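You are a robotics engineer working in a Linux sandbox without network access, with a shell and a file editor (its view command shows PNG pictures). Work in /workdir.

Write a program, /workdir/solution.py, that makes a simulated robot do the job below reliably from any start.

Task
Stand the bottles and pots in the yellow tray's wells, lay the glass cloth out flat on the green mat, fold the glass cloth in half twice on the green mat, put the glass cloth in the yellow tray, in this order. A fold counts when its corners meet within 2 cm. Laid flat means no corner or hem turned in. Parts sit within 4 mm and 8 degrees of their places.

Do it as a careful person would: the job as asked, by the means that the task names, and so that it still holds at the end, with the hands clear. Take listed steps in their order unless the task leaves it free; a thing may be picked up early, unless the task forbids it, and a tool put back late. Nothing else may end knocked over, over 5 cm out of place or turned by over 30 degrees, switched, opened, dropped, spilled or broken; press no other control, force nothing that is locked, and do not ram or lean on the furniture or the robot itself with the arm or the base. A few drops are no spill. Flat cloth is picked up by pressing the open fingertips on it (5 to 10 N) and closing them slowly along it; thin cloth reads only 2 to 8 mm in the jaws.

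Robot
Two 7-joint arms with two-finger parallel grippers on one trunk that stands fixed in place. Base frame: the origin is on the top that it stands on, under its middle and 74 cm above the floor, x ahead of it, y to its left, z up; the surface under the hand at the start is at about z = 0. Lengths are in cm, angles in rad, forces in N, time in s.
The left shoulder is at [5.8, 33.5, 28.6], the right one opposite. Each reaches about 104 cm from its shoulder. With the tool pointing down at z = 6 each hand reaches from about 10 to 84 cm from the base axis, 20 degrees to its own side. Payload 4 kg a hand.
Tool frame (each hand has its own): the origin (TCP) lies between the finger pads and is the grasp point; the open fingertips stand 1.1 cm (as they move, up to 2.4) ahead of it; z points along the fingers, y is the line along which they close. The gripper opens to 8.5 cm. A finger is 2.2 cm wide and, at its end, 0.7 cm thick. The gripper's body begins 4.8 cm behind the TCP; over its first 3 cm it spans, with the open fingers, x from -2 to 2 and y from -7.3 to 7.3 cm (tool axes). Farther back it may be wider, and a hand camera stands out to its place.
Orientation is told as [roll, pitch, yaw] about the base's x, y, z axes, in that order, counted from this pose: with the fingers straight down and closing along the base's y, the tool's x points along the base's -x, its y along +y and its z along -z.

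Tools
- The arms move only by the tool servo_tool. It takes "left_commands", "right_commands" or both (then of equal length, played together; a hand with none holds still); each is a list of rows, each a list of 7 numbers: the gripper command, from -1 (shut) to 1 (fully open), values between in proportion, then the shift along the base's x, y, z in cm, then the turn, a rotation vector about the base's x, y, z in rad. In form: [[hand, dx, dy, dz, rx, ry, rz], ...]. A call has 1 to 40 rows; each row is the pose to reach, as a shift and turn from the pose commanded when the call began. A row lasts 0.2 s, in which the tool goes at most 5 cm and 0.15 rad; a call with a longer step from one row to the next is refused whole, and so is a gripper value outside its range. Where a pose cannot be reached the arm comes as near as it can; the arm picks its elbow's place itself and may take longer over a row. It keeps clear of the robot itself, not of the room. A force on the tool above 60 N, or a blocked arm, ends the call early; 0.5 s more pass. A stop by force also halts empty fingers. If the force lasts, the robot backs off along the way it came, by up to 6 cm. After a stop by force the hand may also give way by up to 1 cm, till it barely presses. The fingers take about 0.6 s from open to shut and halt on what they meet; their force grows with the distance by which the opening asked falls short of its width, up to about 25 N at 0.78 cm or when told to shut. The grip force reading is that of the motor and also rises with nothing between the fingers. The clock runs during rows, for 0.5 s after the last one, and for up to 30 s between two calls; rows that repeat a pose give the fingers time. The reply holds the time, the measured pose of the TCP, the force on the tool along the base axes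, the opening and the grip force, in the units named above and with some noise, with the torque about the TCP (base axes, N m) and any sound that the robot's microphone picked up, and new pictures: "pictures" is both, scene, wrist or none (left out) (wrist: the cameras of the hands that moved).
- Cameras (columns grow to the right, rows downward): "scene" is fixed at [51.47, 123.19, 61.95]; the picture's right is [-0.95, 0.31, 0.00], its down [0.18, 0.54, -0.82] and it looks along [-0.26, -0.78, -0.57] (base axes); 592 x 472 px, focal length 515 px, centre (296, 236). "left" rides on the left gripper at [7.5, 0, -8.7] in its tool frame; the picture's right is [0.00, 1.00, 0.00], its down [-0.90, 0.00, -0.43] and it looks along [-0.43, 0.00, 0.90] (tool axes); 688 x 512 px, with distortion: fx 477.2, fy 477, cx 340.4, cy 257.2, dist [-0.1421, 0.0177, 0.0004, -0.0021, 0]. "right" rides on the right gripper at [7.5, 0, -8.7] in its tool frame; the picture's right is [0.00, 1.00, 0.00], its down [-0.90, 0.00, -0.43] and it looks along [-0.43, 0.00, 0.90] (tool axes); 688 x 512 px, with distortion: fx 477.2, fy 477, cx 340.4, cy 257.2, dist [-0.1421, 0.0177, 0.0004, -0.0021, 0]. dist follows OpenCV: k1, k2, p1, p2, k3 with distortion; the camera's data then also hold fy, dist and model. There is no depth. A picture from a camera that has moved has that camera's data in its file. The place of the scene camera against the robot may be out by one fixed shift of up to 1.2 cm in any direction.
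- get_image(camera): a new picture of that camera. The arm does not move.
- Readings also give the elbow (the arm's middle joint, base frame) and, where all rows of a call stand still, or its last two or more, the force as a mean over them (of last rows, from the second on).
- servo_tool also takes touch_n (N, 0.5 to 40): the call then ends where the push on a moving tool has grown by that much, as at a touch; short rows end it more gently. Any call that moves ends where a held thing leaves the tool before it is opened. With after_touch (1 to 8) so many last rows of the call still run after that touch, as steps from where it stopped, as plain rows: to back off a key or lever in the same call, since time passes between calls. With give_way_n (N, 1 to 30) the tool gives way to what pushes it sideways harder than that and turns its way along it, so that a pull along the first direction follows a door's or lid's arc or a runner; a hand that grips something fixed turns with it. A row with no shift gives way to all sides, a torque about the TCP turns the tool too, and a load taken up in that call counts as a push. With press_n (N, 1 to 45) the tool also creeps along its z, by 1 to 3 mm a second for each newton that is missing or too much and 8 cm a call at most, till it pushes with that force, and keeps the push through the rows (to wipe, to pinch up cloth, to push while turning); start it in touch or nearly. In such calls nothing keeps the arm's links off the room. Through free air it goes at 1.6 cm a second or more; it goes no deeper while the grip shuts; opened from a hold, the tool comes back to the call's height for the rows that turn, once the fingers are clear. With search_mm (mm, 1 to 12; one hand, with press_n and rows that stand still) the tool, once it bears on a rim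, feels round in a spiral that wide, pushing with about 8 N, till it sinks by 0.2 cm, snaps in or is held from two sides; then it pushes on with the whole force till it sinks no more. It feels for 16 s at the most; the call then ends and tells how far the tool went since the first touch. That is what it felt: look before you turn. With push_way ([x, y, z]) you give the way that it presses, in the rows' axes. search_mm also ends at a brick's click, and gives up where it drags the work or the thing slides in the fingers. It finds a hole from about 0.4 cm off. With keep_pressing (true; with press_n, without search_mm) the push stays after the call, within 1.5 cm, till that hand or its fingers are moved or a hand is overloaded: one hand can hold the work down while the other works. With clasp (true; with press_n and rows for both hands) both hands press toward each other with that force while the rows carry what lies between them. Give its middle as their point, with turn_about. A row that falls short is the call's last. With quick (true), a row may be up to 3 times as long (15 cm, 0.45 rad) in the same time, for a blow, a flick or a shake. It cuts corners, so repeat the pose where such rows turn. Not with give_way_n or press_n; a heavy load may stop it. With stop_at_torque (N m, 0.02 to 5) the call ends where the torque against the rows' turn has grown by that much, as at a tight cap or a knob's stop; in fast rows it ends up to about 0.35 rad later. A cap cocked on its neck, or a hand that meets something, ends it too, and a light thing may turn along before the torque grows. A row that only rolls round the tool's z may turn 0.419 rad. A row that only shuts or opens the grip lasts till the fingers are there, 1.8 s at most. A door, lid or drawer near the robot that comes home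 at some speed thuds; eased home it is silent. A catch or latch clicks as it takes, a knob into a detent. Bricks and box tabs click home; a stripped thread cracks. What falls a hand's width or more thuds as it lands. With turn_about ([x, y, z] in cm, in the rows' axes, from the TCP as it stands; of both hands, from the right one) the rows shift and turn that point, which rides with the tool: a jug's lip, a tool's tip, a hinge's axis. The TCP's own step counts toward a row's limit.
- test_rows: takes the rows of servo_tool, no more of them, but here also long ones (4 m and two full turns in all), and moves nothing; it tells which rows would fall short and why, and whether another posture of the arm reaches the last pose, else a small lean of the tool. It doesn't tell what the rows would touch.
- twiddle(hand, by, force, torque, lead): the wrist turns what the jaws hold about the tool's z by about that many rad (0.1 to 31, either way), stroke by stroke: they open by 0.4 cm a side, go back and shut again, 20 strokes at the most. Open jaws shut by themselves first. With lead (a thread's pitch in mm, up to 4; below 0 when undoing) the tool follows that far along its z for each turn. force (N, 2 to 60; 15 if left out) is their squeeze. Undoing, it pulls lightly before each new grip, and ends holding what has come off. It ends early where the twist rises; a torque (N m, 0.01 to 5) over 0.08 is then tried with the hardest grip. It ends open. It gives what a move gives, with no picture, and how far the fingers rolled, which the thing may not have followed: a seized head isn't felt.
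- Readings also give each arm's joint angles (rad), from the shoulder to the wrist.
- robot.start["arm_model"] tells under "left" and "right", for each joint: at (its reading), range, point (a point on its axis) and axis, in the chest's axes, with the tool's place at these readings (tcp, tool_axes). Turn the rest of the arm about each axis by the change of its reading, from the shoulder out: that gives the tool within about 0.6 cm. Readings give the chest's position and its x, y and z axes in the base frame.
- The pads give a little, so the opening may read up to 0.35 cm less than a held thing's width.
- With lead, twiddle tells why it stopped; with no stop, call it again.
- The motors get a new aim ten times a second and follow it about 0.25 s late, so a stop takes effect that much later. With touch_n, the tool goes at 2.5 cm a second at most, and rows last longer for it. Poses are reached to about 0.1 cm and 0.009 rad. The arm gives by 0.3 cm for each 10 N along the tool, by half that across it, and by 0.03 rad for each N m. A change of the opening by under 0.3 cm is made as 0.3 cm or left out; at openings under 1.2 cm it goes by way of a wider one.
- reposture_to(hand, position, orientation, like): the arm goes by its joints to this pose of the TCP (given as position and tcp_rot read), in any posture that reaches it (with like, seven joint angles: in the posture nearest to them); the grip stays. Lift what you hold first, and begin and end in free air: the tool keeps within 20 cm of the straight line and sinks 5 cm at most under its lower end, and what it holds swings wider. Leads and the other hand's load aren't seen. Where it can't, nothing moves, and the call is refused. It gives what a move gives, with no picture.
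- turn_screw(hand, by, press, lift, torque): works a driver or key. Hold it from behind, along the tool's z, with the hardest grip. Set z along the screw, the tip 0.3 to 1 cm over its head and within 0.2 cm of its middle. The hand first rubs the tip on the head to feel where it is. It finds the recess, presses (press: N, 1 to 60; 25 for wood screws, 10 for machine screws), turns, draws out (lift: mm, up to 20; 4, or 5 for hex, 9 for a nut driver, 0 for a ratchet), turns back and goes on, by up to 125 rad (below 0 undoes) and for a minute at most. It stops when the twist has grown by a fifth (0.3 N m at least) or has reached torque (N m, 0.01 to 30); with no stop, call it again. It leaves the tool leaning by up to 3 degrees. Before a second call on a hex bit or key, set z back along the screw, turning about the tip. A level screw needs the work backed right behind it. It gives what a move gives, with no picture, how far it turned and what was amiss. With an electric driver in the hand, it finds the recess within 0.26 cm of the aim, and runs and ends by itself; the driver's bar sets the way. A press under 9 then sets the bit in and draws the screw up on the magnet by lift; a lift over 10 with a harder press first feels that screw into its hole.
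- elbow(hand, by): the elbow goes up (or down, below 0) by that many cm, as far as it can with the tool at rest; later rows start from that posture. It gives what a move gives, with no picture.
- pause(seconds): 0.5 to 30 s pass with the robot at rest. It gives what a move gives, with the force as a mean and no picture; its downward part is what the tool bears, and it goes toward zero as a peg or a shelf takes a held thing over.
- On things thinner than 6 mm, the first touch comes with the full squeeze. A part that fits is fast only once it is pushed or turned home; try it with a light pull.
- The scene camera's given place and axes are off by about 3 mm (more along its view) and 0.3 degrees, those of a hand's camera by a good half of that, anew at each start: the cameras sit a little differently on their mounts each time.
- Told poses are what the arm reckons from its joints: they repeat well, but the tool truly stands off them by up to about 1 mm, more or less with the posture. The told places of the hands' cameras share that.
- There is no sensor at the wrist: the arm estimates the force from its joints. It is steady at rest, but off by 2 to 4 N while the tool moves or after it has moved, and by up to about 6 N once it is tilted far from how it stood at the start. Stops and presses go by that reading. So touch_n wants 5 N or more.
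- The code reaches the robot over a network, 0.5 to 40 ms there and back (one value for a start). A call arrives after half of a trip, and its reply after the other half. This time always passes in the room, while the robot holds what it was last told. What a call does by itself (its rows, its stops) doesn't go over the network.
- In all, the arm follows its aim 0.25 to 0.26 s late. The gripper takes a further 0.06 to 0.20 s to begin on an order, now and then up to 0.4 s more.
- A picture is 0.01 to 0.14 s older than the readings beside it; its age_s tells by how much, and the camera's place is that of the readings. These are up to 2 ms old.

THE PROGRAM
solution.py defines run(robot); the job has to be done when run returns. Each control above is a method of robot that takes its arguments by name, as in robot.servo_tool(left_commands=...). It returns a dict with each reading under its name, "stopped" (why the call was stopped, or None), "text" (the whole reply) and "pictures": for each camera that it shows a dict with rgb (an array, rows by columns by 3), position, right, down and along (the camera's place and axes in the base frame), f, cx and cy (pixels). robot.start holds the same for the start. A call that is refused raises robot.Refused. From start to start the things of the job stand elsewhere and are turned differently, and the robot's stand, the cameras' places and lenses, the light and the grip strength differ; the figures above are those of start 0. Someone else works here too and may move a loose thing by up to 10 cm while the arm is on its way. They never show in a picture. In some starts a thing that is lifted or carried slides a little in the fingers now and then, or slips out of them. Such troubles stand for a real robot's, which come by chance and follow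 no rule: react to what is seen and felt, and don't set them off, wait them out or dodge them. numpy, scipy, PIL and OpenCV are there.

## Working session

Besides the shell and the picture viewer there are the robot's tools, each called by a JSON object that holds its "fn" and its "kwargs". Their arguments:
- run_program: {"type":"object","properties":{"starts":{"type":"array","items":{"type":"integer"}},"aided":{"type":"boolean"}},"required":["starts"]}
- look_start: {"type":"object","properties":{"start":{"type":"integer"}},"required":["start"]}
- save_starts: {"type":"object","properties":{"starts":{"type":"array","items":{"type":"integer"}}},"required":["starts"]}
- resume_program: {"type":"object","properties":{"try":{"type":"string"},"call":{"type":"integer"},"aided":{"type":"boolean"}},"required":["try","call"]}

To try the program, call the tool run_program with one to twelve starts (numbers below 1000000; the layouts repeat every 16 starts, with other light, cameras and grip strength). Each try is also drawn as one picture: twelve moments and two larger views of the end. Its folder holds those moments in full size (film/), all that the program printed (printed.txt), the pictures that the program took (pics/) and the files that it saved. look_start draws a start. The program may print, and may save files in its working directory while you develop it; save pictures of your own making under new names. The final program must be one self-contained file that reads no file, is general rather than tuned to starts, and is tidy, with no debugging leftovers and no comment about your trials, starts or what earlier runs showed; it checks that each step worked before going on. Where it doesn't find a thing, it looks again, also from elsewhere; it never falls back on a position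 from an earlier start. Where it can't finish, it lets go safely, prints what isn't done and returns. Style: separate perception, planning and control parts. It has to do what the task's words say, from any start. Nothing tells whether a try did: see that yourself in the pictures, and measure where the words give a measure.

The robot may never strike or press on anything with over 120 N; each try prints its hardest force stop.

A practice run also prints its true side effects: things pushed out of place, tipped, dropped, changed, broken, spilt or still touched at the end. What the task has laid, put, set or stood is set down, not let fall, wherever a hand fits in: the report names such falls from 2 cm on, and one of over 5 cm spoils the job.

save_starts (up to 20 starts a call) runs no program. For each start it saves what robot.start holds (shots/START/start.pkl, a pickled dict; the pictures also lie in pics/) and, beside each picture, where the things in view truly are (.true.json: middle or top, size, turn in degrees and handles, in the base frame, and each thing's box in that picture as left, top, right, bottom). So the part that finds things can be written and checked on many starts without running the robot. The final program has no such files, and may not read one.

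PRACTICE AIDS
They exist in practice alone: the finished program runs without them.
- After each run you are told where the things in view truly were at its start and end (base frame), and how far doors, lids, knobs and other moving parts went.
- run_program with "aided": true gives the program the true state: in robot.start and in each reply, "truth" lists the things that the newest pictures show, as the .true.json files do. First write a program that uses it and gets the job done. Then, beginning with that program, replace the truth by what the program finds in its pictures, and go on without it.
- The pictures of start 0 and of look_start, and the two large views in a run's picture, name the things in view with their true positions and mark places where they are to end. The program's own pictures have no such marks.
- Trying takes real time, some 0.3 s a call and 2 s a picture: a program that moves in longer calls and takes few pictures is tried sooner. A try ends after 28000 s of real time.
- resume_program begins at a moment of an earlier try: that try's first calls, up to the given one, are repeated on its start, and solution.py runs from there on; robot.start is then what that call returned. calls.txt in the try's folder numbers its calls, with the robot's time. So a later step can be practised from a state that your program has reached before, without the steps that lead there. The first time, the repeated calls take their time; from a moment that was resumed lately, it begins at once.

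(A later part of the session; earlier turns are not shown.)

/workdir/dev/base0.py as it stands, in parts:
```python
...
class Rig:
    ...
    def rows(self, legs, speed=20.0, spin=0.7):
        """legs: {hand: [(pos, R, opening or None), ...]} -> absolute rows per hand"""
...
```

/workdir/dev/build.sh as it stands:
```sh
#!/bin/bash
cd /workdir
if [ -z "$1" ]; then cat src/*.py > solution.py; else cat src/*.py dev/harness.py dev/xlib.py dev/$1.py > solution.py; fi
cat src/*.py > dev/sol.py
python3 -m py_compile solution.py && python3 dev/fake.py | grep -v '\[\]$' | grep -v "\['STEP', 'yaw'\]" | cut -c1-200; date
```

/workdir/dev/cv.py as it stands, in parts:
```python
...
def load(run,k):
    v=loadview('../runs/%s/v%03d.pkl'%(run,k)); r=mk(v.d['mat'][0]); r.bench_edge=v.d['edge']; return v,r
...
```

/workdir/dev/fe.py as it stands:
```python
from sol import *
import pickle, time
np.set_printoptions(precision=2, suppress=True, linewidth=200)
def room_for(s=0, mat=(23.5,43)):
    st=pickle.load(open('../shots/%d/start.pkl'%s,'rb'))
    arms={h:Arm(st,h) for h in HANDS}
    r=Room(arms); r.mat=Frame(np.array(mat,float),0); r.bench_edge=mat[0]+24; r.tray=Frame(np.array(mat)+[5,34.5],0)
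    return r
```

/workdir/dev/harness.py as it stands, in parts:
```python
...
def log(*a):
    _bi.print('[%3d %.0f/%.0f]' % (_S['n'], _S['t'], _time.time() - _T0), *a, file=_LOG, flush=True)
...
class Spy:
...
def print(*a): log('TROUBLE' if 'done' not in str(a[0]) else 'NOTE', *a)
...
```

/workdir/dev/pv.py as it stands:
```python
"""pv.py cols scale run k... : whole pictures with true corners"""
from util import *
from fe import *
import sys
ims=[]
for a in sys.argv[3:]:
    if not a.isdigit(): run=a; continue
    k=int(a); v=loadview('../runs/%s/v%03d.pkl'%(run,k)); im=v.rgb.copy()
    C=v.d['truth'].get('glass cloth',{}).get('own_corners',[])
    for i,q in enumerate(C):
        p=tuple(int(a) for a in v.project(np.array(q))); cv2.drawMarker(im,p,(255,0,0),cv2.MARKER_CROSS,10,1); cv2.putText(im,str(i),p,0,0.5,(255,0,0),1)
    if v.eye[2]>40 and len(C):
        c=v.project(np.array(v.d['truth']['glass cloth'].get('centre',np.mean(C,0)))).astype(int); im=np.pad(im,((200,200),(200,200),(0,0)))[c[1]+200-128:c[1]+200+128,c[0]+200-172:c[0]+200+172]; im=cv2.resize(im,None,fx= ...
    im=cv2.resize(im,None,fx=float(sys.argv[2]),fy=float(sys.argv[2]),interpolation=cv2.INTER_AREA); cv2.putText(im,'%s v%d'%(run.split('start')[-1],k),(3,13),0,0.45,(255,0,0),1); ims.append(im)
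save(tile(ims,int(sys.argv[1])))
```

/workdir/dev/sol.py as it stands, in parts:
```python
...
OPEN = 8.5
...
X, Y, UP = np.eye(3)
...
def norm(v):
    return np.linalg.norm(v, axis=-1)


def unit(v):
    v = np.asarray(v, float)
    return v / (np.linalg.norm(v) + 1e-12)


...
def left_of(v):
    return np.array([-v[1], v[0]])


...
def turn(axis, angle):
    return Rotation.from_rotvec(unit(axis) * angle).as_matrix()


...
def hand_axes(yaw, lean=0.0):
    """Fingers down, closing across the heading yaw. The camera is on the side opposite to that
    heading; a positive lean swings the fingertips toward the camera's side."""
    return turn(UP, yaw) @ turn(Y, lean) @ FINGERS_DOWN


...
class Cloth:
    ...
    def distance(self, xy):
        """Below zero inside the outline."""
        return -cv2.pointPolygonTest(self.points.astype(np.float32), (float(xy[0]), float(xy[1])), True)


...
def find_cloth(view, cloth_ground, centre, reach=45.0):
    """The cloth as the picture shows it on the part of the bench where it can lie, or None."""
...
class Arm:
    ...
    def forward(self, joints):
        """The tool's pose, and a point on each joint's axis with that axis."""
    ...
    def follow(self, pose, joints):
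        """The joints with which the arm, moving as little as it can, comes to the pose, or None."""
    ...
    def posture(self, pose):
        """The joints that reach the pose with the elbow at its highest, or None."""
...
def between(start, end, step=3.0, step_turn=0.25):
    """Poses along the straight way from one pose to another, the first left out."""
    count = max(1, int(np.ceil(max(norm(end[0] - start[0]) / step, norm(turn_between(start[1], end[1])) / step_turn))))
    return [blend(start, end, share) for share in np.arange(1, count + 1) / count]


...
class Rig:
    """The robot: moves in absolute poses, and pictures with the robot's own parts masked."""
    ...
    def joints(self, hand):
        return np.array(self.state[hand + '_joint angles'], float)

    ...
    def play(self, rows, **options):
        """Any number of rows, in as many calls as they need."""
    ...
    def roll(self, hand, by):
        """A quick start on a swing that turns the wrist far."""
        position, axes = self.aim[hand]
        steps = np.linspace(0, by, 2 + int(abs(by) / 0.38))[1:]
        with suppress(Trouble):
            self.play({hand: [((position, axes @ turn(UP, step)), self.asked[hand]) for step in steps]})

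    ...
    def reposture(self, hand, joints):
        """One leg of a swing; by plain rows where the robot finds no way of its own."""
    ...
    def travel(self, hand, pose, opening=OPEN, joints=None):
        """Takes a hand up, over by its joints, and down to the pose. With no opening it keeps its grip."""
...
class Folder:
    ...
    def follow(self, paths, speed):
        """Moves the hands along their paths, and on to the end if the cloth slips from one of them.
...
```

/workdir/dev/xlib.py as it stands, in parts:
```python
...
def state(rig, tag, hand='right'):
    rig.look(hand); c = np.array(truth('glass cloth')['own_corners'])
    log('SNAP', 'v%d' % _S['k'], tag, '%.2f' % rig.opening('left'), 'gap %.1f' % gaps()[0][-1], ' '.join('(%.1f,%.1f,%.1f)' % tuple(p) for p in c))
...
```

```bash
cd /workdir/dev; grep -n "^\[3[67][0-9] " ../runs/063_start19/log.txt | cut -c1-330; sed -n 364,380p ../runs/063_start19/calls.txt; cat > /tmp/a.py <<'E'
from cv import *
v,r=load('063_start19',69); p=v.d['poses']['left']; print(p, v.d['mat']); a=r.arms['left']; j=a.posture(p); print(j, a.forward(j)[1])
E
PYTHONPATH=.:$PYTHONPATH python3 /tmp/a.py; python3 pv.py 2 0.7 063_start19 69 68
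```

```text
108:[363 755/1422] look_at_cloth () -> cloth ('v65', 985, 3, '(F([24.93 43.95] 0.015), [31.5  31.64], 0.33, [0.34 0.52 0.09 0.47])', (1.0, [[9.7, 28.2, 0.7], [9.3, 59.3, 0.4], [40.4, 59.9, 0.8], [40.6, 28.7, 0.4]]))
109:[363 755/1422] folds_seen () -> 0 gaps [30.91 31.1  31.11 31.2  43.77 44.13] z [0.7 0.4 0.8 0.4]
110:[366 761/1429] look_at_corner ([ 9.43 27.89]) -> -0.24 v66 c0 inset 0.10 z 0.70
111:[368 764/1432] look_at_corner ([40.92 28.38]) -> -0.21 v67 c3 inset 0.21 z 0.40
112:[371 769/1439] look_at_corner ([40.44 60.01]) -> 0.27 v68 c2 inset -0.11 z 0.80
113:[373 772/1443] look_at_corner ([ 8.94 59.53]) -> 0.64 v69 c1 inset 0.14 z 0.40
114:[373 772/1445] PICKUP crease True [array([25.14, 30.55]), array([24.73, 57.35])] F([29.11 39.08] 0.000) r0.0 1.7s
115:[373 772/1445] PERFORM {'right': ('[25.14 30.55]', '(1.59, 0.00)', '[28.53 25.68  3.65]', '[0.25 0.  ]'), 'left': ('[24.73 57.35]', '(1.59, 0.00)', '[28.53 52.48  3.65]', '[0.25 0.  ]')}
116:[375 778/1452]   . servo_tool stopped in row 1 (left hand): the arm was blocked (upper arm on something outside); the command  [4.62, 70.89, 24.24] [38.0, -44.99, 30.09]
364 758.2 s reposture_to
365 761.3 s reposture_to
366 761.3 s get_image
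367 763.9 s reposture_to
368 763.9 s get_image
369 766.5 s reposture_to
370 768.8 s reposture_to
371 768.9 s get_image
372 772.0 s reposture_to
373 772.0 s get_image
374 776.5 s servo_tool
375 778.2 s servo_tool
376 782.6 s reposture_to
377 785.5 s servo_tool
378 786.5 s servo_tool
379 789.6 s reposture_to
380 792.5 s reposture_to
(array([ 4.49, 70.72, 23.49]), array([[-0.45,  0.89,  0.11],
       [ 0.86,  0.46, -0.22],
       [-0.25, -0.  , -0.97]])) (array([23.71, 43.17]), np.float64(0.0011250626127021768))
[-1.69  0.41  0.    1.62 -0.09  1.36 -0.33] [[ 6.02 33.   15.74]
 [ 5.48 32.94 28.57]
 [ 3.89 41.16 47.88]
 [ 3.56 49.52 67.2 ]
 [ 2.01 68.21 58.07]
 [ 0.92 77.67 53.44]
 [ 2.86 73.91 37.23]]
```

View /workdir/runs/063_start19/film.png

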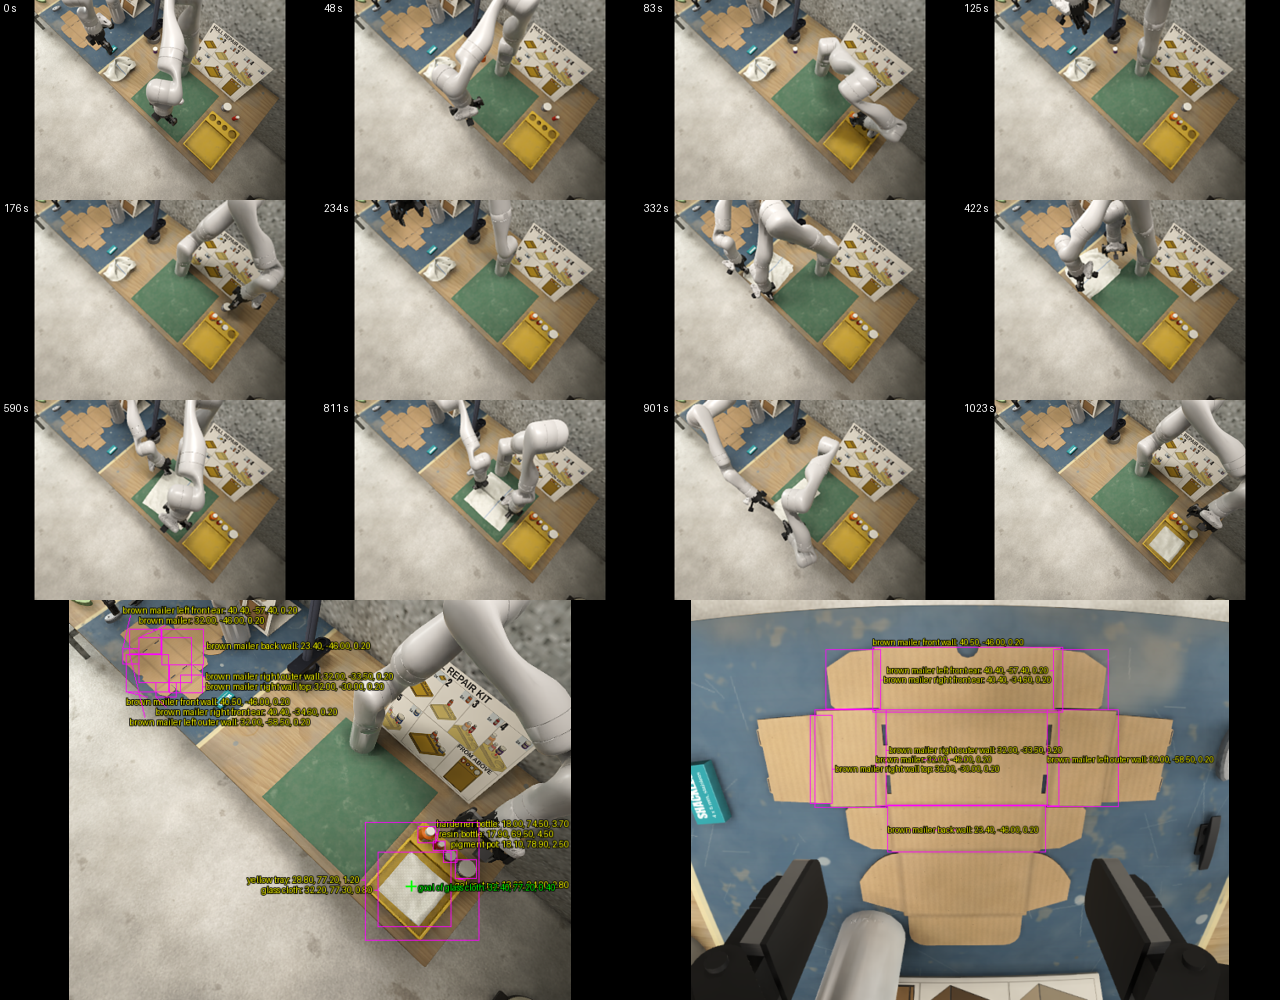

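```bash
cd /workdir; cat > dev/x30.py <<'E'
def run(robot):
    spy = Spy(robot); rig = Rig(spy); arm = rig.arms['left']
    rig.travel('right', rig.room.parking['right'])
    rig.travel('left', (np.array([36., 45, 24]), hand_axes(np.pi + 2.6)))
    for by in (2.0, -2.0, 4.0, -4.0, 5.0, -5.0):
        j = rig.joints('left').copy(); t = _S['t']; j[6] += by * (1 if abs(j[6] + by) < 3 else -1)
        try: rig.reposture('left', j)
        except Trouble as e: log(e)
        log('REPOSTURE', by, j, rig.joints('left'), '%.1f s' % (_S['t'] - t))
    for by in (2.0, -2.0, 4.0, -4.0):
        j = rig.joints('left').copy(); t = _S['t']; e = rig.state['left_elbow']; by *= (1 if abs(j[6] + by) < 3 else -1)
        s = np.sign(arm.pivots[6] @ arm.tool[1][:, 2]); p, a = rig.aim['left']; m = j
        for step in np.linspace(0, by * s, 16): m = arm.follow((p, a @ turn(UP, step)), m) if m is not None else None
        rig.roll('left', by * s)
        log('ROLL', by, j, rig.joints('left'), m, e, rig.state['left_elbow'], None if m is None else arm.forward(m)[1][3], '%.1f s' % (_S['t'] - t))
E
dev/build.sh x30 >/dev/null
```

```text
(no output)
```

{"fn": "run_program", "kwargs": {"starts": [0]}}

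```text
start 0: the program ran to its end; ended at 90 s after 16 calls; force stops 0; side effects: none; picture: runs/066_start0/film.png
truly, at the start (base frame, cm): resin bottle middle [4.3, 13.6, 4.1], turned 131.0 degrees; hardener bottle middle [0.7, 56.9, 3.3], turned 13.0 degrees; pigment pot middle [11.6, 15.8, 2.1], turned -127.0 degrees; gel coat pot middle [5.5, 73.2, 2.4], turned -13.0 degrees; glass cloth middle [31.0, 5.8, 2.0], its own corners [[25.6, 0.7, 0.9], [28.2, 13.8, 0.1], [24.0, 10.5, 3.4], [41.3, -0.9, 0.1]], 27% lying open; green mat top [23.5, 43.0, 0.3], turned -90.0 degrees; yellow tray top [32.1, 77.5, 0.4], turned -90.0 degrees; yellow tray middle [28.5, 77.5, 1.2], turned 90.0 degrees; shackle pack middle [28.5, -15.0, 0.8], turned 5.0 degrees
truly, at the end (base frame, cm): resin bottle middle [4.3, 13.6, 4.1], turned 131.0 degrees; hardener bottle middle [0.7, 56.9, 3.3], turned 13.0 degrees; pigment pot middle [11.6, 15.8, 2.1], turned -127.0 degrees; gel coat pot middle [5.5, 73.2, 2.4], turned -13.0 degrees; glass cloth middle [31.0, 5.8, 2.0], its own corners [[25.6, 0.7, 0.9], [28.2, 13.8, 0.1], [24.0, 10.5, 3.4], [41.3, -0.9, 0.1]], 27% lying open; green mat top [23.5, 43.0, 0.3], turned -90.0 degrees; yellow tray top [32.1, 77.5, 0.4], turned -90.0 degrees; brown mailer front wall middle [40.5, -46.0, 0.2], turned to 0.0 degrees (shut 90.0, open 0.0); brown mailer middle [32.0, -46.0, 0.2], turned 90.0 degrees; brown mailer right front ear middle [40.4, -34.6, 0.2], turned to -0.0 degrees (shut 90.0, open 0.0); brown mailer left front ear middle [40.4, -57.4, 0.2], turned to -0.0 degrees (shut 90.0, open 0.0); brown mailer right outer wall middle [32.0, -33.5, 0.2], turned to -0.0 degrees (shut 90.0, open 0.0);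 brown mailer back wall middle [23.4, -46.0, 0.2], turned to -0.0 degrees (shut 90.0, open 0.0); brown mailer left outer wall middle [32.0, -58.5, 0.2], turned to -0.0 degrees (shut 90.0, open 0.0); brown mailer right wall top middle [32.0, -30.0, 0.2], turned to 0.0 degrees (shut 90.0, open 0.0); brown mailer right back ear middle [23.6, -34.6, 0.2], turned to 0.0 degrees (shut 90.0, open 0.0)
truly, parts that move: brown mailer right front ear turns from 90 (shut) to 0 (open) degrees: -0 at the start, -0 to -0 on the way, -0 at the end; brown mailer right inner wall turns from 90 (shut) to 0 (open) degrees: 0 at the start, 0 to 0 on the way, 0 at the end; brown mailer right wall top turns from 90 (shut) to 0 (open) degrees: 0 at the start, 0 to 0 on the way, 0 at the end; brown mailer right outer wall turns from 90 (shut) to 0 (open) degrees: -0 at the start, -0 to -0 on the way, -0 at the end; brown mailer right back ear turns from 90 (shut) to 0 (open) degrees: 0 at the start, 0 to 0 on the way, 0 at the end; brown mailer back wall turns from 90 (shut) to 0 (open) degrees: -0 at the start, -0 to -0 on the way, -0 at the end; brown mailer right lid wing turns from 90 (shut) to 0 (open) degrees: 0 at the start, 0 to 0 on the way, 0 at the end; brown mailer lid turns from 90 (shut) to 0 (open) degrees: -0 at the start, -0 to -0 on the way, -0 at the end
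```

```bash
cd /workdir; cut -c1-330 runs/066_start0/log.txt
```

```text
[  5 17/15] REPOSTURE 2.0 [-0.34  0.12  0.05  1.97 -0.01  1.06 -0.21] [-0.39  0.12 -0.01  1.97  0.01  1.06 -0.22] 6.5 s
[  6 24/20] REPOSTURE -2.0 [-0.39  0.12 -0.01  1.97  0.01  1.06 -2.22] [-0.3   0.11  0.08  1.97 -0.01  1.05 -2.2 ] 6.5 s
[  7 36/29] REPOSTURE 4.0 [-0.3   0.11  0.08  1.97 -0.01  1.05  1.8 ] [-0.33  0.11  0.06  1.97 -0.01  1.05  1.8 ] 12.2 s
[  8 48/39] REPOSTURE -4.0 [-0.33  0.11  0.06  1.97 -0.01  1.05 -2.2 ] [-0.27  0.11  0.13  1.98 -0.02  1.05 -2.19] 12.2 s
[  9 63/50] REPOSTURE 5.0 [-0.27  0.11  0.13  1.98 -0.02  1.05  2.81] [-0.29  0.11  0.1   1.97 -0.01  1.06  2.81] 15.1 s
[ 10 78/62] REPOSTURE -5.0 [-0.29  0.11  0.1   1.97 -0.01  1.06 -2.19] [-0.27  0.11  0.13  1.98 -0.02  1.05 -2.19] 15.0 s
[ 11 80/64] ROLL 2.0 [-0.27  0.11  0.13  1.98 -0.02  1.05 -2.19] [-1.38  0.33 -1.25  1.94  0.35  1.11 -0.6 ] [-0.42  0.12 -0.04  1.97  0.    1.05 -0.21] [10.48, 34.8, 70.4] [7.58, 46.09, 68.6] [10.2  35.46 70.37] 2.2 s
[ 12 82/66] ROLL -2.0 [-1.38  0.33 -1.25  1.94  0.35  1.11 -0.6 ] [-0.27  0.11  0.13  1.97 -0.02  1.05 -2.18] [-1.06  0.18 -0.77  1.95  0.14  1.06 -2.37] [7.58, 46.09, 68.6] [10.41, 34.78, 70.41] [ 8.85 39.51 70.06] 2.3 s
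[ 14 87/71] ROLL 4.0 [-0.27  0.11  0.13  1.97 -0.02  1.05 -2.18] [-1.37  0.86 -1.82  1.95  0.83  1.5   0.77] [-0.58  0.12 -0.22  1.97  0.03  1.05  1.76] [10.41, 34.78, 70.41] [10.89, 64.19, 56.4] [ 9.93 36.22 70.35] 4.2 s
[ 16 90/74]   . servo_tool None left hand out of reach, approached as far as the arm can: row 1 (row 1: joint 6, 7 at its end (1 is at the shoulder); short by 0.1 cm and 0.157 rad) [35.96, 44.82, 23.98] [38.01, -44.98, 29.98]
[ 16 90/74] ROLL 4.0 [-1.37  0.86 -1.82  1.95  0.83  1.5   0.77] [-1.08  1.31 -2.24  1.95  1.02  2.05  3.06] None [10.89, 64.19, 56.4] [23.62, 69.61, 39.91] None 3.6 s
```

```bash
cd /workdir; cat > dev/x30.py <<'E'
def run(robot):
    spy = Spy(robot); rig = Rig(spy); arm = rig.arms['left']; DATA = []
    rig.travel('right', rig.room.parking['right'])
    def go(tag, poses, chunk=40):
        j = rig.joints('left').copy(); m = j; t = _S['t']
        for p in poses: m = arm.follow(p, m) if m is not None else None
        for i in range(0, len(poses), chunk):
            a = rig.joints('left').copy(); rig.play({'left': [(p, OPEN) for p in poses[i:i + chunk]]}); DATA.append((tag, a, poses[i:i + chunk], rig.joints('left').copy()))
        log(tag, j, rig.joints('left'), m, rig.state['left_elbow'], None if m is None else arm.forward(m)[1][3], '%.1f s' % (_S['t'] - t))
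    def roll(by, step):
        p, a = rig.aim['left']; return [(p, a @ turn(UP, s)) for s in np.linspace(0, by, 1 + round(abs(by) / step))[1:]]
    def line(by, step=3.0):
        p, a = rig.aim['left']; return between((p, a), (p + by, a), step)
    s = np.sign(arm.pivots[6] @ arm.tool[1][:, 2])
    home = (np.array([45., 45, 24]), hand_axes(np.pi + 2.6)); rig.travel('left', home)
    go('fast', roll(2 * s, .38)); go('still', [rig.aim['left']] * 10); go('back', roll(-2 * s, .38))
    go('slow', roll(2 * s, .1)); go('back', roll(-2 * s, .1))
    go('chunks', roll(2 * s, .1), 4); go('on', roll(2 * s, .1), 4)
    rig.reposture('left', arm.posture(rig.aim['left']))
    go('fast from other end', roll(-2 * s, .38)); go('back', roll(2 * s, .38))
    go('side', line([0, -30, 0])); go('in', line([-20, 0, 10])); go('out', line([20, 0, -10])); go('side back', line([0, 30, 0]))
    go('left', line([-15, 25, 0])); go('in', line([-20, 0, 0]))
    _pk.dump(DATA, open('ik.pkl', 'wb'))
E
dev/build.sh x30 >/dev/null
```

```text
(no output)
```

{"fn": "run_program", "kwargs": {"starts": [3], "aided": true}}

```text
start 3: the program ran to its end; ended at 61 s after 28 calls; force stops 0; side effects: none; picture: runs/067_start3/film.png
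truly, at the start (base frame, cm): resin bottle middle [8.4, 17.4, 4.1], turned 27.0 degrees; hardener bottle middle [8.4, 80.3, 3.3], turned -158.0 degrees; pigment pot middle [7.2, 8.8, 2.1], turned -90.0 degrees; gel coat pot middle [6.5, 71.9, 2.4], turned 96.0 degrees; glass cloth middle [32.7, 0.8, 1.8], its own corners [[25.9, -3.9, 0.1], [28.5, 6.7, 1.3], [24.4, 4.7, 2.7], [43.7, -3.9, 0.1]], 29% lying open; yellow tray top [32.1, 77.5, 0.4], turned -90.0 degrees; shackle pack middle [28.5, -15.0, 0.8], turned 5.0 degrees; yellow tray middle [28.5, 77.5, 1.2], turned 90.0 degrees; brown mailer right inner wall middle [32.0, -26.6, 0.2], turned to 0.0 degrees (shut 90.0, open 0.0)
truly, at the end (base frame, cm): resin bottle middle [8.4, 17.4, 4.1], turned 27.0 degrees; hardener bottle middle [8.4, 80.3, 3.3], turned -158.0 degrees; pigment pot middle [7.2, 8.8, 2.1], turned -90.0 degrees; gel coat pot middle [6.5, 71.9, 2.4], turned 96.0 degrees; glass cloth middle [32.7, 0.8, 1.8], its own corners [[25.9, -3.9, 0.1], [28.5, 6.7, 1.3], [24.4, 4.7, 2.7], [43.7, -3.9, 0.1]], 29% lying open; green mat top [23.5, 43.0, 0.3], turned -90.0 degrees; yellow tray top [32.1, 77.5, 0.4], turned -90.0 degrees; yellow tray middle [28.5, 77.5, 1.2], turned 90.0 degrees; brown mailer front wall middle [40.5, -46.0, 0.2], turned to 0.0 degrees (shut 90.0, open 0.0); brown mailer middle [32.0, -46.0, 0.2], turned 90.0 degrees; repair kit leaflet middle [-11.9, 53.3, 13.3], turned 87.0 degrees; brown mailer right front ear middle [40.4, -34.6, 0.2], turned to -0.0 degrees (shut 90.0, open 0.0); brown mailer left front ear middle [40.4, -57.4, 0.2], turned to -0.0 degrees (shut 90.0, open 0.0); brown mailer right outer wall middle [32.0, -33.5, 0.2], turned to -0.0 degrees (shut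 90.0, open 0.0); brown mailer back wall middle [23.4, -46.0, 0.2], turned to -0.0 degrees (shut 90.0, open 0.0); brown mailer left outer wall middle [32.0, -58.5, 0.2], turned to -0.0 degrees (shut 90.0, open 0.0)
truly, parts that move: brown mailer right inner wall turns from 90 (shut) to 0 (open) degrees: 0 at the start, 0 to 0 on the way, 0 at the end; brown mailer right front ear turns from 90 (shut) to 0 (open) degrees: -0 at the start, -0 to -0 on the way, -0 at the end; brown mailer front wall turns from 90 (shut) to 0 (open) degrees: 0 at the start, 0 to 0 on the way, 0 at the end; brown mailer back wall turns from 90 (shut) to 0 (open) degrees: -0 at the start, -0 to -0 on the way, -0 at the end; brown mailer right lid wing turns from 90 (shut) to 0 (open) degrees: 0 at the start, 0 to 0 on the way, 0 at the end; brown mailer left front ear turns from 90 (shut) to 0 (open) degrees: -0 at the start, -0 to -0 on the way, -0 at the end; brown mailer left outer wall turns from 90 (shut) to 0 (open) degrees: -0 at the start, -0 to -0 on the way, -0 at the end; brown mailer lid turns from 90 (shut) to 0 (open) degrees: -0 at the start, -0 to -0 on the way, -0 at the end
```

```bash
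cd /workdir; cut -c1-330 runs/067_start3/log.txt; python3 - <<'E'
import pickle,numpy as np
np.set_printoptions(precision=2,suppress=True)
for t,a,p,b in pickle.load(open('runs/067_start3/ik.pkl','rb')):
    if t in('chunks','on'): print(t,b)
s=pickle.load(open('shots/3/start.pkl','rb')); print(s['left_joint angles'],s['right_joint angles'])
E
```

```text
[  5 12/9] fast [-0.29  0.3   0.01  1.72 -0.    1.12 -2.3 ] [-1.13  0.79 -1.5   1.69  0.79  1.44 -1.08] [-0.58  0.33 -0.38  1.71  0.13  1.13 -0.44] [17.49, 60.01, 58.68] [16.92 40.88 68.44] 2.1 s
[  6 15/11] still [-1.13  0.79 -1.5   1.69  0.79  1.44 -1.08] [-1.13  0.79 -1.5   1.69  0.79  1.44 -1.08] [-1.12  0.78 -1.5   1.69  0.79  1.44 -1.09] [17.6, 59.98, 58.81] [17.65 59.9  58.79] 2.5 s
[  7 17/13] back [-1.13  0.79 -1.5   1.69  0.79  1.44 -1.08] [-0.3   0.3   0.    1.72 -0.01  1.12 -2.29] [-0.97  0.47 -0.97  1.7   0.42  1.2  -2.72] [17.91, 37.19, 68.7] [15.99 48.92 66.23] 2.0 s
[  8 22/17] slow [-0.3   0.3   0.    1.72 -0.01  1.12 -2.29] [-0.58  0.33 -0.38  1.71  0.14  1.13 -0.44] [-0.59  0.33 -0.38  1.71  0.14  1.13 -0.44] [16.99, 40.9, 68.4] [16.93 40.98 68.42] 4.6 s
[  9 26/20] back [-0.58  0.33 -0.38  1.71  0.14  1.13 -0.44] [-0.28  0.3   0.03  1.72 -0.01  1.12 -2.29] [-0.29  0.3   0.02  1.72 -0.    1.12 -2.3 ] [17.91, 37.0, 68.69] [17.91 37.1  68.72] 4.5 s
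[ 14 33/26] chunks [-0.28  0.3   0.03  1.72 -0.01  1.12 -2.29] [-0.57  0.33 -0.36  1.71  0.13  1.13 -0.43] [-0.57  0.33 -0.36  1.71  0.13  1.13 -0.43] [17.01, 40.8, 68.51] [16.99 40.72 68.45] 6.7 s
[ 19 39/31] on [-0.57  0.33 -0.36  1.71  0.13  1.13 -0.43] [-0.9   0.43 -0.85  1.7   0.35  1.18  1.36] [-0.88  0.42 -0.82  1.7   0.33  1.17  1.37] [16.1, 46.78, 67.01] [16.13 46.38 67.17] 6.7 s
[ 21 44/34] fast from other end [-0.31  0.3  -0.01  1.72  0.    1.12  1.7 ] [ 0.59  0.69  1.51  1.74 -0.69  1.41  0.43] [-0.03  0.31  0.37  1.73 -0.12  1.13 -0.17] [29.2, 18.71, 60.68] [19.03 33.9  68.58] 2.1 s
[ 22 46/36] back [ 0.59  0.69  1.51  1.74 -0.69  1.41  0.43] [-0.3   0.3  -0.    1.72  0.01  1.12  1.7 ] [ 0.38  0.4   0.96  1.74 -0.36  1.19  2.08] [17.79, 37.2, 68.72] [22.11 27.37 67.05] 2.0 s
[ 23 49/38] side [-0.3   0.3  -0.    1.72  0.01  1.12  1.7 ] [ 0.3   0.37 -0.19  1.64  0.07  1.15  0.9 ] [ 0.3   0.36 -0.18  1.65  0.06  1.14  0.91] [20.39, 29.21, 67.9] [20.24 29.21 67.99] 2.6 s
[ 24 51/39] in [ 0.3   0.37 -0.19  1.64  0.07  1.15  0.9 ] [ 0.4  -0.11 -0.31  1.85 -0.03  1.4   0.7 ] [ 0.4  -0.11 -0.3   1.85 -0.04  1.4   0.71] [1.81, 35.4, 70.4] [ 1.76 35.41 70.37] 2.3 s
[ 25 54/41] out [ 0.4  -0.11 -0.31  1.85 -0.03  1.4   0.7 ] [ 0.29  0.36 -0.2   1.64  0.08  1.15  0.89] [ 0.29  0.36 -0.19  1.65  0.07  1.14  0.91] [20.41, 29.29, 67.9] [20.29 29.3  67.98] 2.3 s
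[ 26 56/43] side back [ 0.29  0.36 -0.2   1.64  0.08  1.15  0.89] [-0.34  0.31 -0.04  1.72  0.01  1.12  1.69] [-0.33  0.31 -0.03  1.72  0.01  1.12  1.69] [17.8, 37.7, 68.71] [17.84 37.58 68.69] 2.6 s
[ 27 59/45] left [-0.34  0.31 -0.04  1.72  0.01  1.12  1.69] [-0.89  0.37  0.15  1.62 -0.06  1.15  2.45] [-0.91  0.38  0.12  1.62 -0.05  1.16  2.44] [15.2, 45.32, 67.71] [15.07 45.57 67.69] 2.7 s
[ 28 61/47] in [-0.89  0.37  0.15  1.62 -0.06  1.15  2.45] [-1.26  0.22  0.26  1.84 -0.07  1.08  2.94] [-1.25  0.23  0.26  1.84 -0.06  1.09  2.94] [8.3, 42.1, 69.6] [ 8.49 42.26 69.54] 1.9 s
chunks [-0.33  0.3  -0.04  1.72  0.01  1.12 -1.91]
chunks [-0.42  0.31 -0.15  1.72  0.05  1.12 -1.55]
chunks [-0.47  0.32 -0.22  1.71  0.08  1.12 -1.18]
chunks [-0.52  0.33 -0.29  1.71  0.1   1.13 -0.8 ]
chunks [-0.57  0.33 -0.36  1.71  0.13  1.13 -0.43]
on [-0.65  0.35 -0.48  1.71  0.18  1.13 -0.08]
on [-0.71  0.36 -0.56  1.7   0.21  1.15  0.29]
on [-0.76  0.38 -0.64  1.7   0.25  1.15  0.65]
on [-0.82  0.4  -0.73  1.7   0.29  1.16  1.02]
on [-0.9   0.43 -0.85  1.7   0.35  1.18  1.36]
[-0.431, 0.278, 0.309, 1.571, -0.089, 1.306, -2.391] [0.866, 0.436, 0.012, 1.386, -0.005, 1.319, 2.288]
```

```bash
cd /workdir/runs; python3 - <<'E'
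import glob,re
n=0
for f in sorted(glob.glob('0*/log.txt')):
    L=open(f).read().split('BEGUN')[0]
    if 'insert' not in L: continue
    n+=1
    for l in L.split('\n'):
        if ('TROUBLE' in l and 'looking' in l) or 'held thing' in l or 'put_aside' in l or 'thud' in l: print(f.split('/')[0],l[:170])
print(n)
E
```

```text
014_start0 [ 44 90/121]   . servo_tool None heard: thud [18.17, -16.16, 37.26] [39.98, -25.04, 28.01]
014_start1 [ 43 93/165] put_aside (resin bottle, 0.00) -> None (5.42, array([33.8 , 30.02, 16.28]), [([36.3, 29.7, 4.4], 0)])
026_start1 [ 16 34/38] TROUBLE the left arm found no way (it found no way there; nothing moved); looking again
026_start1 [ 87 162/179] TROUBLE the pigment pot is no longer where it stood; looking again
026_start10 [ 29 61/72] TROUBLE the resin bottle is no longer where it stood; looking again
027_start0 [ 30 60/59] TROUBLE the resin bottle is no longer where it stood; looking again
027_start1 [ 34 74/84]   . servo_tool stopped in row 36 (left hand): the held thing left the tool; the commanded pose is now the meas stopped in row 36 (left hand): the held thing l
027_start1 [ 34 74/84] TROUBLE a hand did not get there (stopped in row 36 (left hand): the held thing left the tool; the commanded pose is now the measured one); looking again
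027_start10 [ 97 176/170] TROUBLE the gel coat pot is no longer where it stood; looking again
039_start0 [ 30 62/94] TROUBLE the resin bottle is no longer where it stood; looking again
039_start1 [ 72 131/170] TROUBLE the pigment pot is no longer where it stood; looking again
039_start1 [ 96 172/218] TROUBLE the gel coat pot did not find its well; looking again
039_start1 [104 185/231] put_aside (left, gel coat pot, (4.71, 0.00)) -> None (6.44, array([39.81, 36.07, 13.5 ]), [([39.2, 36.1, 2.7], 0)])
039_start2 [ 31 64/79] TROUBLE the resin bottle is no longer where it stood; looking again
039_start7 [ 98 178/239] TROUBLE the gel coat pot is no longer where it stood; looking again
039_start8 [ 30 63/74] TROUBLE the resin bottle is no longer where it stood; looking again
052_start3 [ 30 74/126] TROUBLE the resin bottle is no longer where it stood; looking again
052_start4 [ 93 195/295] TROUBLE the gel coat pot is no longer where it stood; looking again
053_start1 [ 39 95/201] TROUBLE the resin bottle did not find its well; looking again
053_start1 [ 47 108/227] put_aside (left, resin bottle, (1.84, 0.00)) -> None (5.42, array([39.8 , 54.07, 16.78]), [([39.6, 53.9, 4.4], 0)])
053_start4 [ 71 129/246] TROUBLE the pigment pot is no longer where it stood; looking again
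054_start1 [ 39 95/150] TROUBLE the resin bottle did not find its well; looking again
054_start1 [ 47 109/172] put_aside (left, resin bottle, (1.84, 0.00)) -> None (5.42, array([39.91, 36.05, 16.65]), [([39.6, 36.1, 4.4], 0)])
054_start1 [ 84 168/265] TROUBLE the pigment pot is no longer where it stood; looking again
054_start11 [100 202/336] TROUBLE the gel coat pot is no longer where it stood; looking again
054_start8 [ 95 173/230] TROUBLE the gel coat pot is no longer where it stood; looking again
054_start9 [ 96 177/265] TROUBLE the gel coat pot is no longer where it stood; looking again
063_start14 [ 40 92/139] TROUBLE the resin bottle did not find its well; looking again
063_start14 [ 44 100/149]   . reposture_to stopped (left hand): the held thing left the tool; the commanded pose is now the measured one heard: thud | stopped (left hand): the held t
063_start14 [ 48 106/154] put_aside (left, resin bottle, (1.83, -0.25)) -> None (5.44, array([39.44, 39.95, 15.76]), [([34.8, 45.1, 4.4], 0)])
063_start21 [ 71 126/167] TROUBLE the pigment pot is no longer where it stood; looking again
80
```

```bash
cd /workdir/dev; cat > cv4.py <<'E'
from cv import *
import glob
for run in sorted(glob.glob('../runs/06[23]_*')):
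    run=run.split('/')[-1]; rows=[]
    for l in open('../runs/%s/log.txt'%run):
        m=re.search(r"look_at_cloth.*?'v(\d+)'",l)
        if m: topk=int(m.group(1)); rows=[]
        m=re.search(r'look_at_corner \(\[(.*?)\]\) -> (\S+) v(\d+) c(\d) inset (\S+) z (\S+)',l)
        if m: rows.append(m)
        if 'PICKUP crease' in l:
          for m in rows:
            xy=np.array([float(x) for x in m.group(1).split()]); v,r=load(run,int(m.group(3))); c=find_cloth(v,r.cloth_ground,xy,15.0)
            C=np.array(v.d['truth']['glass cloth']['own_corners']); tv,_=load(run,topk); top=find_cloth(tv,r.cloth_ground,C.mean(0)[:2])
            inward=unit(top.centre-xy); i=np.argmin(norm(top.points-xy)); out=''
            for s in (1,-1):
                hs=[]
                for d in (1.5,2.5,3.5,4.5,6,8):
                    j=(i+s*round(d/0.2))%len(top.points); p=top.points[j]; n=left_of(unit(top.points[(j+4)%len(top.points)]-top.points[j-4]))
                    ta,tb=[(p-w.eye[:2])/w.eye[2] for w in (tv,v)]
                    hs.append(c.distance(p)/((tb-ta)@n))
                out+=' | '+' '.join('%4.1f'%h for h in hs)+' (%.1f)'%((tb-ta)@n)
            print('%-6s %s%s z%s'%(run[9:]+':'+m.group(3),'BF'[int(inward[0]<0)],'RL'[int(inward[1]<0)],m.group(6)),out)
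E
python3 cv4.py
```

```text
5:9    BR z0.50  | -0.2 -0.2  0.1  0.3  0.4 -0.2 (1.0) |  0.4  0.4  0.2  0.3  0.1  0.3 (0.3)
5:10   FR z0.40  |  0.2  0.3  0.4  0.4  0.1  0.4 (0.4) | -0.2 -0.2 -0.2 -0.2 -0.2 -0.2 (0.9)
5:11   FL z0.70  | -0.1 -0.2  0.1  0.4  0.2  0.0 (0.9) |  0.4  0.2  0.3  0.5  0.2  0.5 (0.4)
5:12   BL z0.60  | -0.3 -0.2 -0.2 -0.2 -0.3 -0.2 (0.7) |  0.1  0.3  0.3  0.2  0.0  0.1 (0.9)
14:60  BR z0.40  |  0.0  0.1  0.3  0.5  0.3  0.5 (1.0) |  0.2  0.1  0.5  0.7  0.7  0.4 (0.4)
14:61  FR z0.50  | -0.0 -0.0 -0.0 -0.0 -0.1 -0.2 (0.4) |  0.2  0.3  0.4  0.3  0.1  0.2 (0.9)
14:62  FL z1.10  |  0.2  0.1  0.2  0.2  0.3 -0.0 (0.9) |  0.3  0.2  0.1  0.3  0.6  0.0 (0.5)
14:63  BL z0.60  |  0.1  0.2  0.4  0.2  0.1  0.1 (0.7) |  0.1  0.1  0.1  0.2  0.1  0.0 (0.9)
17:53  BR z0.90  |  0.5  0.3  0.1  0.2  0.4  0.6 (1.0) |  0.3 -0.1 -0.3 -0.3  0.1  0.3 (0.3)
17:54  FR z0.70  |  0.3  0.3  0.4  0.4  0.6  0.4 (0.4) |  0.3  0.4  0.5  0.3  0.2  0.3 (0.9)
17:55  FL z0.60  | -0.0 -0.0  0.1  0.2  0.1 -0.1 (0.9) | -0.0  0.1 -0.1 -0.1 -0.1  0.7 (0.5)
17:56  BL z0.90  |  0.2  0.1 -0.1 -0.0  0.2  0.1 (0.7) | -0.1 -0.2 -0.2 -0.2 -0.1  0.1 (1.0)
19:66  BR z0.70  |  0.1  0.4  0.5  0.2 -0.0 -0.1 (1.0) | -3.5 -0.8 -0.6  2.1 -1.3 -0.1 (0.7)
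19:67  FR z0.40  |  0.2  0.3  0.3  0.2  0.3  0.3 (0.3) |  0.1  0.3  0.3  0.1 -0.2 -0.2 (0.9)
19:68  FL z0.80  |  0.1  0.1  0.2  0.2  0.2  0.1 (0.9) | -0.1  0.2  0.1  0.2  0.2 -0.1 (0.4)
19:69  BL z0.40  |  0.4  0.5  0.4  0.5  0.4  0.4 (0.7) |  0.6  0.4  0.2  0.3  0.2  0.3 (0.9)
21:65  BR z0.40  |  0.8  0.7  0.8  0.8  0.7  0.8 (0.8) |  0.3  0.6  0.3  0.5  0.6  1.0 (0.5)
21:66  FR z0.40  | -0.0 -0.1  0.1 -0.0 -0.1  0.0 (0.4) |  0.5  0.6  0.8  0.7  0.3  0.1 (1.0)
21:67  FL z0.40  |  0.2  0.3  0.4  0.3  0.3  0.3 (0.9) | -0.3 -0.2 -0.5 -0.4 -0.4 -0.2 (0.4)
21:68  BL z0.40  |  0.6  0.6  1.0  0.7  0.4  0.6 (0.8) |  0.1 -0.0 -0.1 -0.1 -0.1 -0.1 (0.9)
24:67  BR z0.50  |  0.1  0.1  0.4  0.5  0.3  0.1 (1.0) |  0.4  0.3  0.6  1.0  0.3  0.1 (0.2)
24:68  FR z0.80  |  0.3  0.3  0.3  0.1  0.5  0.5 (0.5) |  0.2  0.3  0.4  0.3  0.2  0.1 (0.9)
24:69  FL z0.40  |  0.1  0.1  0.0  0.1  0.1  0.1 (0.9) | -0.1  0.2  0.5  0.2  0.1  0.1 (0.5)
24:70  BL z0.50  |  0.2  0.4  0.7  0.7  0.3  0.1 (0.6) |  0.2  0.1  0.2  0.5  0.5  1.4 (0.9)
26:96  BR z1.30  |  0.5  0.5  0.7  0.8  0.6  0.2 (1.0) |  0.5 -0.1 -0.0  0.2  0.1 -0.0 (0.3)
26:97  FR z0.70  |  0.3  0.7  1.2  0.4  0.5  0.6 (0.4) |  0.2  0.2  0.2  0.1 -0.0  0.1 (1.0)
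26:98  FL z0.50  |  0.2  0.2  0.3  0.3  0.3  0.2 (0.9) | -0.4 -0.4 -0.3 -0.4 -0.2 -0.4 (0.3)
26:99  BL z1.10  |  0.6  0.3  0.2  0.5  0.6  0.2 (0.7) |  0.0  0.0  0.2  0.3  0.2  0.3 (1.1)
27:76  BR z0.70  |  0.3  0.3  0.3  0.6  0.4  0.5 (1.1) |  0.5  0.5  0.4  0.8  0.7  0.5 (0.4)
27:77  FR z1.50  |  0.9  1.1  1.3  1.2  0.9  0.8 (0.4) |  0.2  0.2  0.1  0.2  0.3  0.2 (0.9)
27:78  FL z0.40  |  0.1  0.1  0.4  0.7  0.6  0.6 (0.9) |  0.2  0.2  0.5  0.4  0.5  0.6 (0.3)
27:79  BL z0.90  |  0.7  0.5  0.4  0.5  0.6  0.6 (0.7) |  0.3  0.2  0.2  0.3  0.5  0.1 (0.9)
28:84  BR z0.80  |  0.4  0.3  0.3  0.5  0.4  0.7 (1.0) |  0.7  0.3  0.2  0.4  0.5  0.5 (0.4)
28:85  FR z0.80  |  0.3  0.4  0.4  0.5  0.5  0.2 (0.3) |  0.2  0.3  0.3  0.2  0.4  0.2 (0.9)
28:86  FL z0.40  |  0.0  0.0 -0.0 -0.0  0.2  0.7 (0.9) |  0.4  0.2  0.0  0.0 -0.1 -0.2 (0.4)
28:87  BL z0.40  |  0.3  0.5  0.3  0.3  0.4  0.4 (0.7) | -0.1 -0.1  0.2  0.3 -0.0 -0.1 (1.0)
29:93  BR z1.20  | -0.0 -0.1  0.1  0.2  0.0 -0.0 (1.0) |  0.5  0.3  0.5  0.5  0.5 -0.1 (0.2)
29:94  FR z0.50  |  0.2  0.3  0.5  0.2  0.2  0.3 (0.4) |  0.0  0.1  0.2  0.1  0.1  0.5 (0.9)
29:95  FL z0.40  | -0.0  0.1  0.1  0.0 -0.1 -0.1 (0.9) |  0.4  0.4  0.5  0.5  0.2  0.1 (0.4)
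29:96  BL z0.40  |  0.2  0.3 -0.1 -0.2  0.1 -0.0 (0.6) |  0.4  0.4  0.2  0.1  0.2  0.1 (1.0)
31:47  BR z0.20  |  0.1  0.3  0.4  0.3  0.3  0.2 (1.1) |  0.2  0.0  0.1 -0.0  0.1 -0.1 (0.2)
31:48  FR z0.40  |  0.2  0.2  0.3  0.5  0.7  0.7 (0.4) | -0.0 -0.1  0.2  0.5  0.4  0.1 (0.9)
31:49  FL z0.80  |  0.2  0.1  0.0  0.2  0.1  0.0 (0.9) | -0.3 -0.2 -0.2 -0.3 -0.3 -0.3 (0.5)
31:50  BL z0.40  |  0.4  0.3  0.5  0.6  0.5  0.4 (0.7) |  0.0  0.3  0.6  0.2 -0.0 -0.0 (0.9)
```

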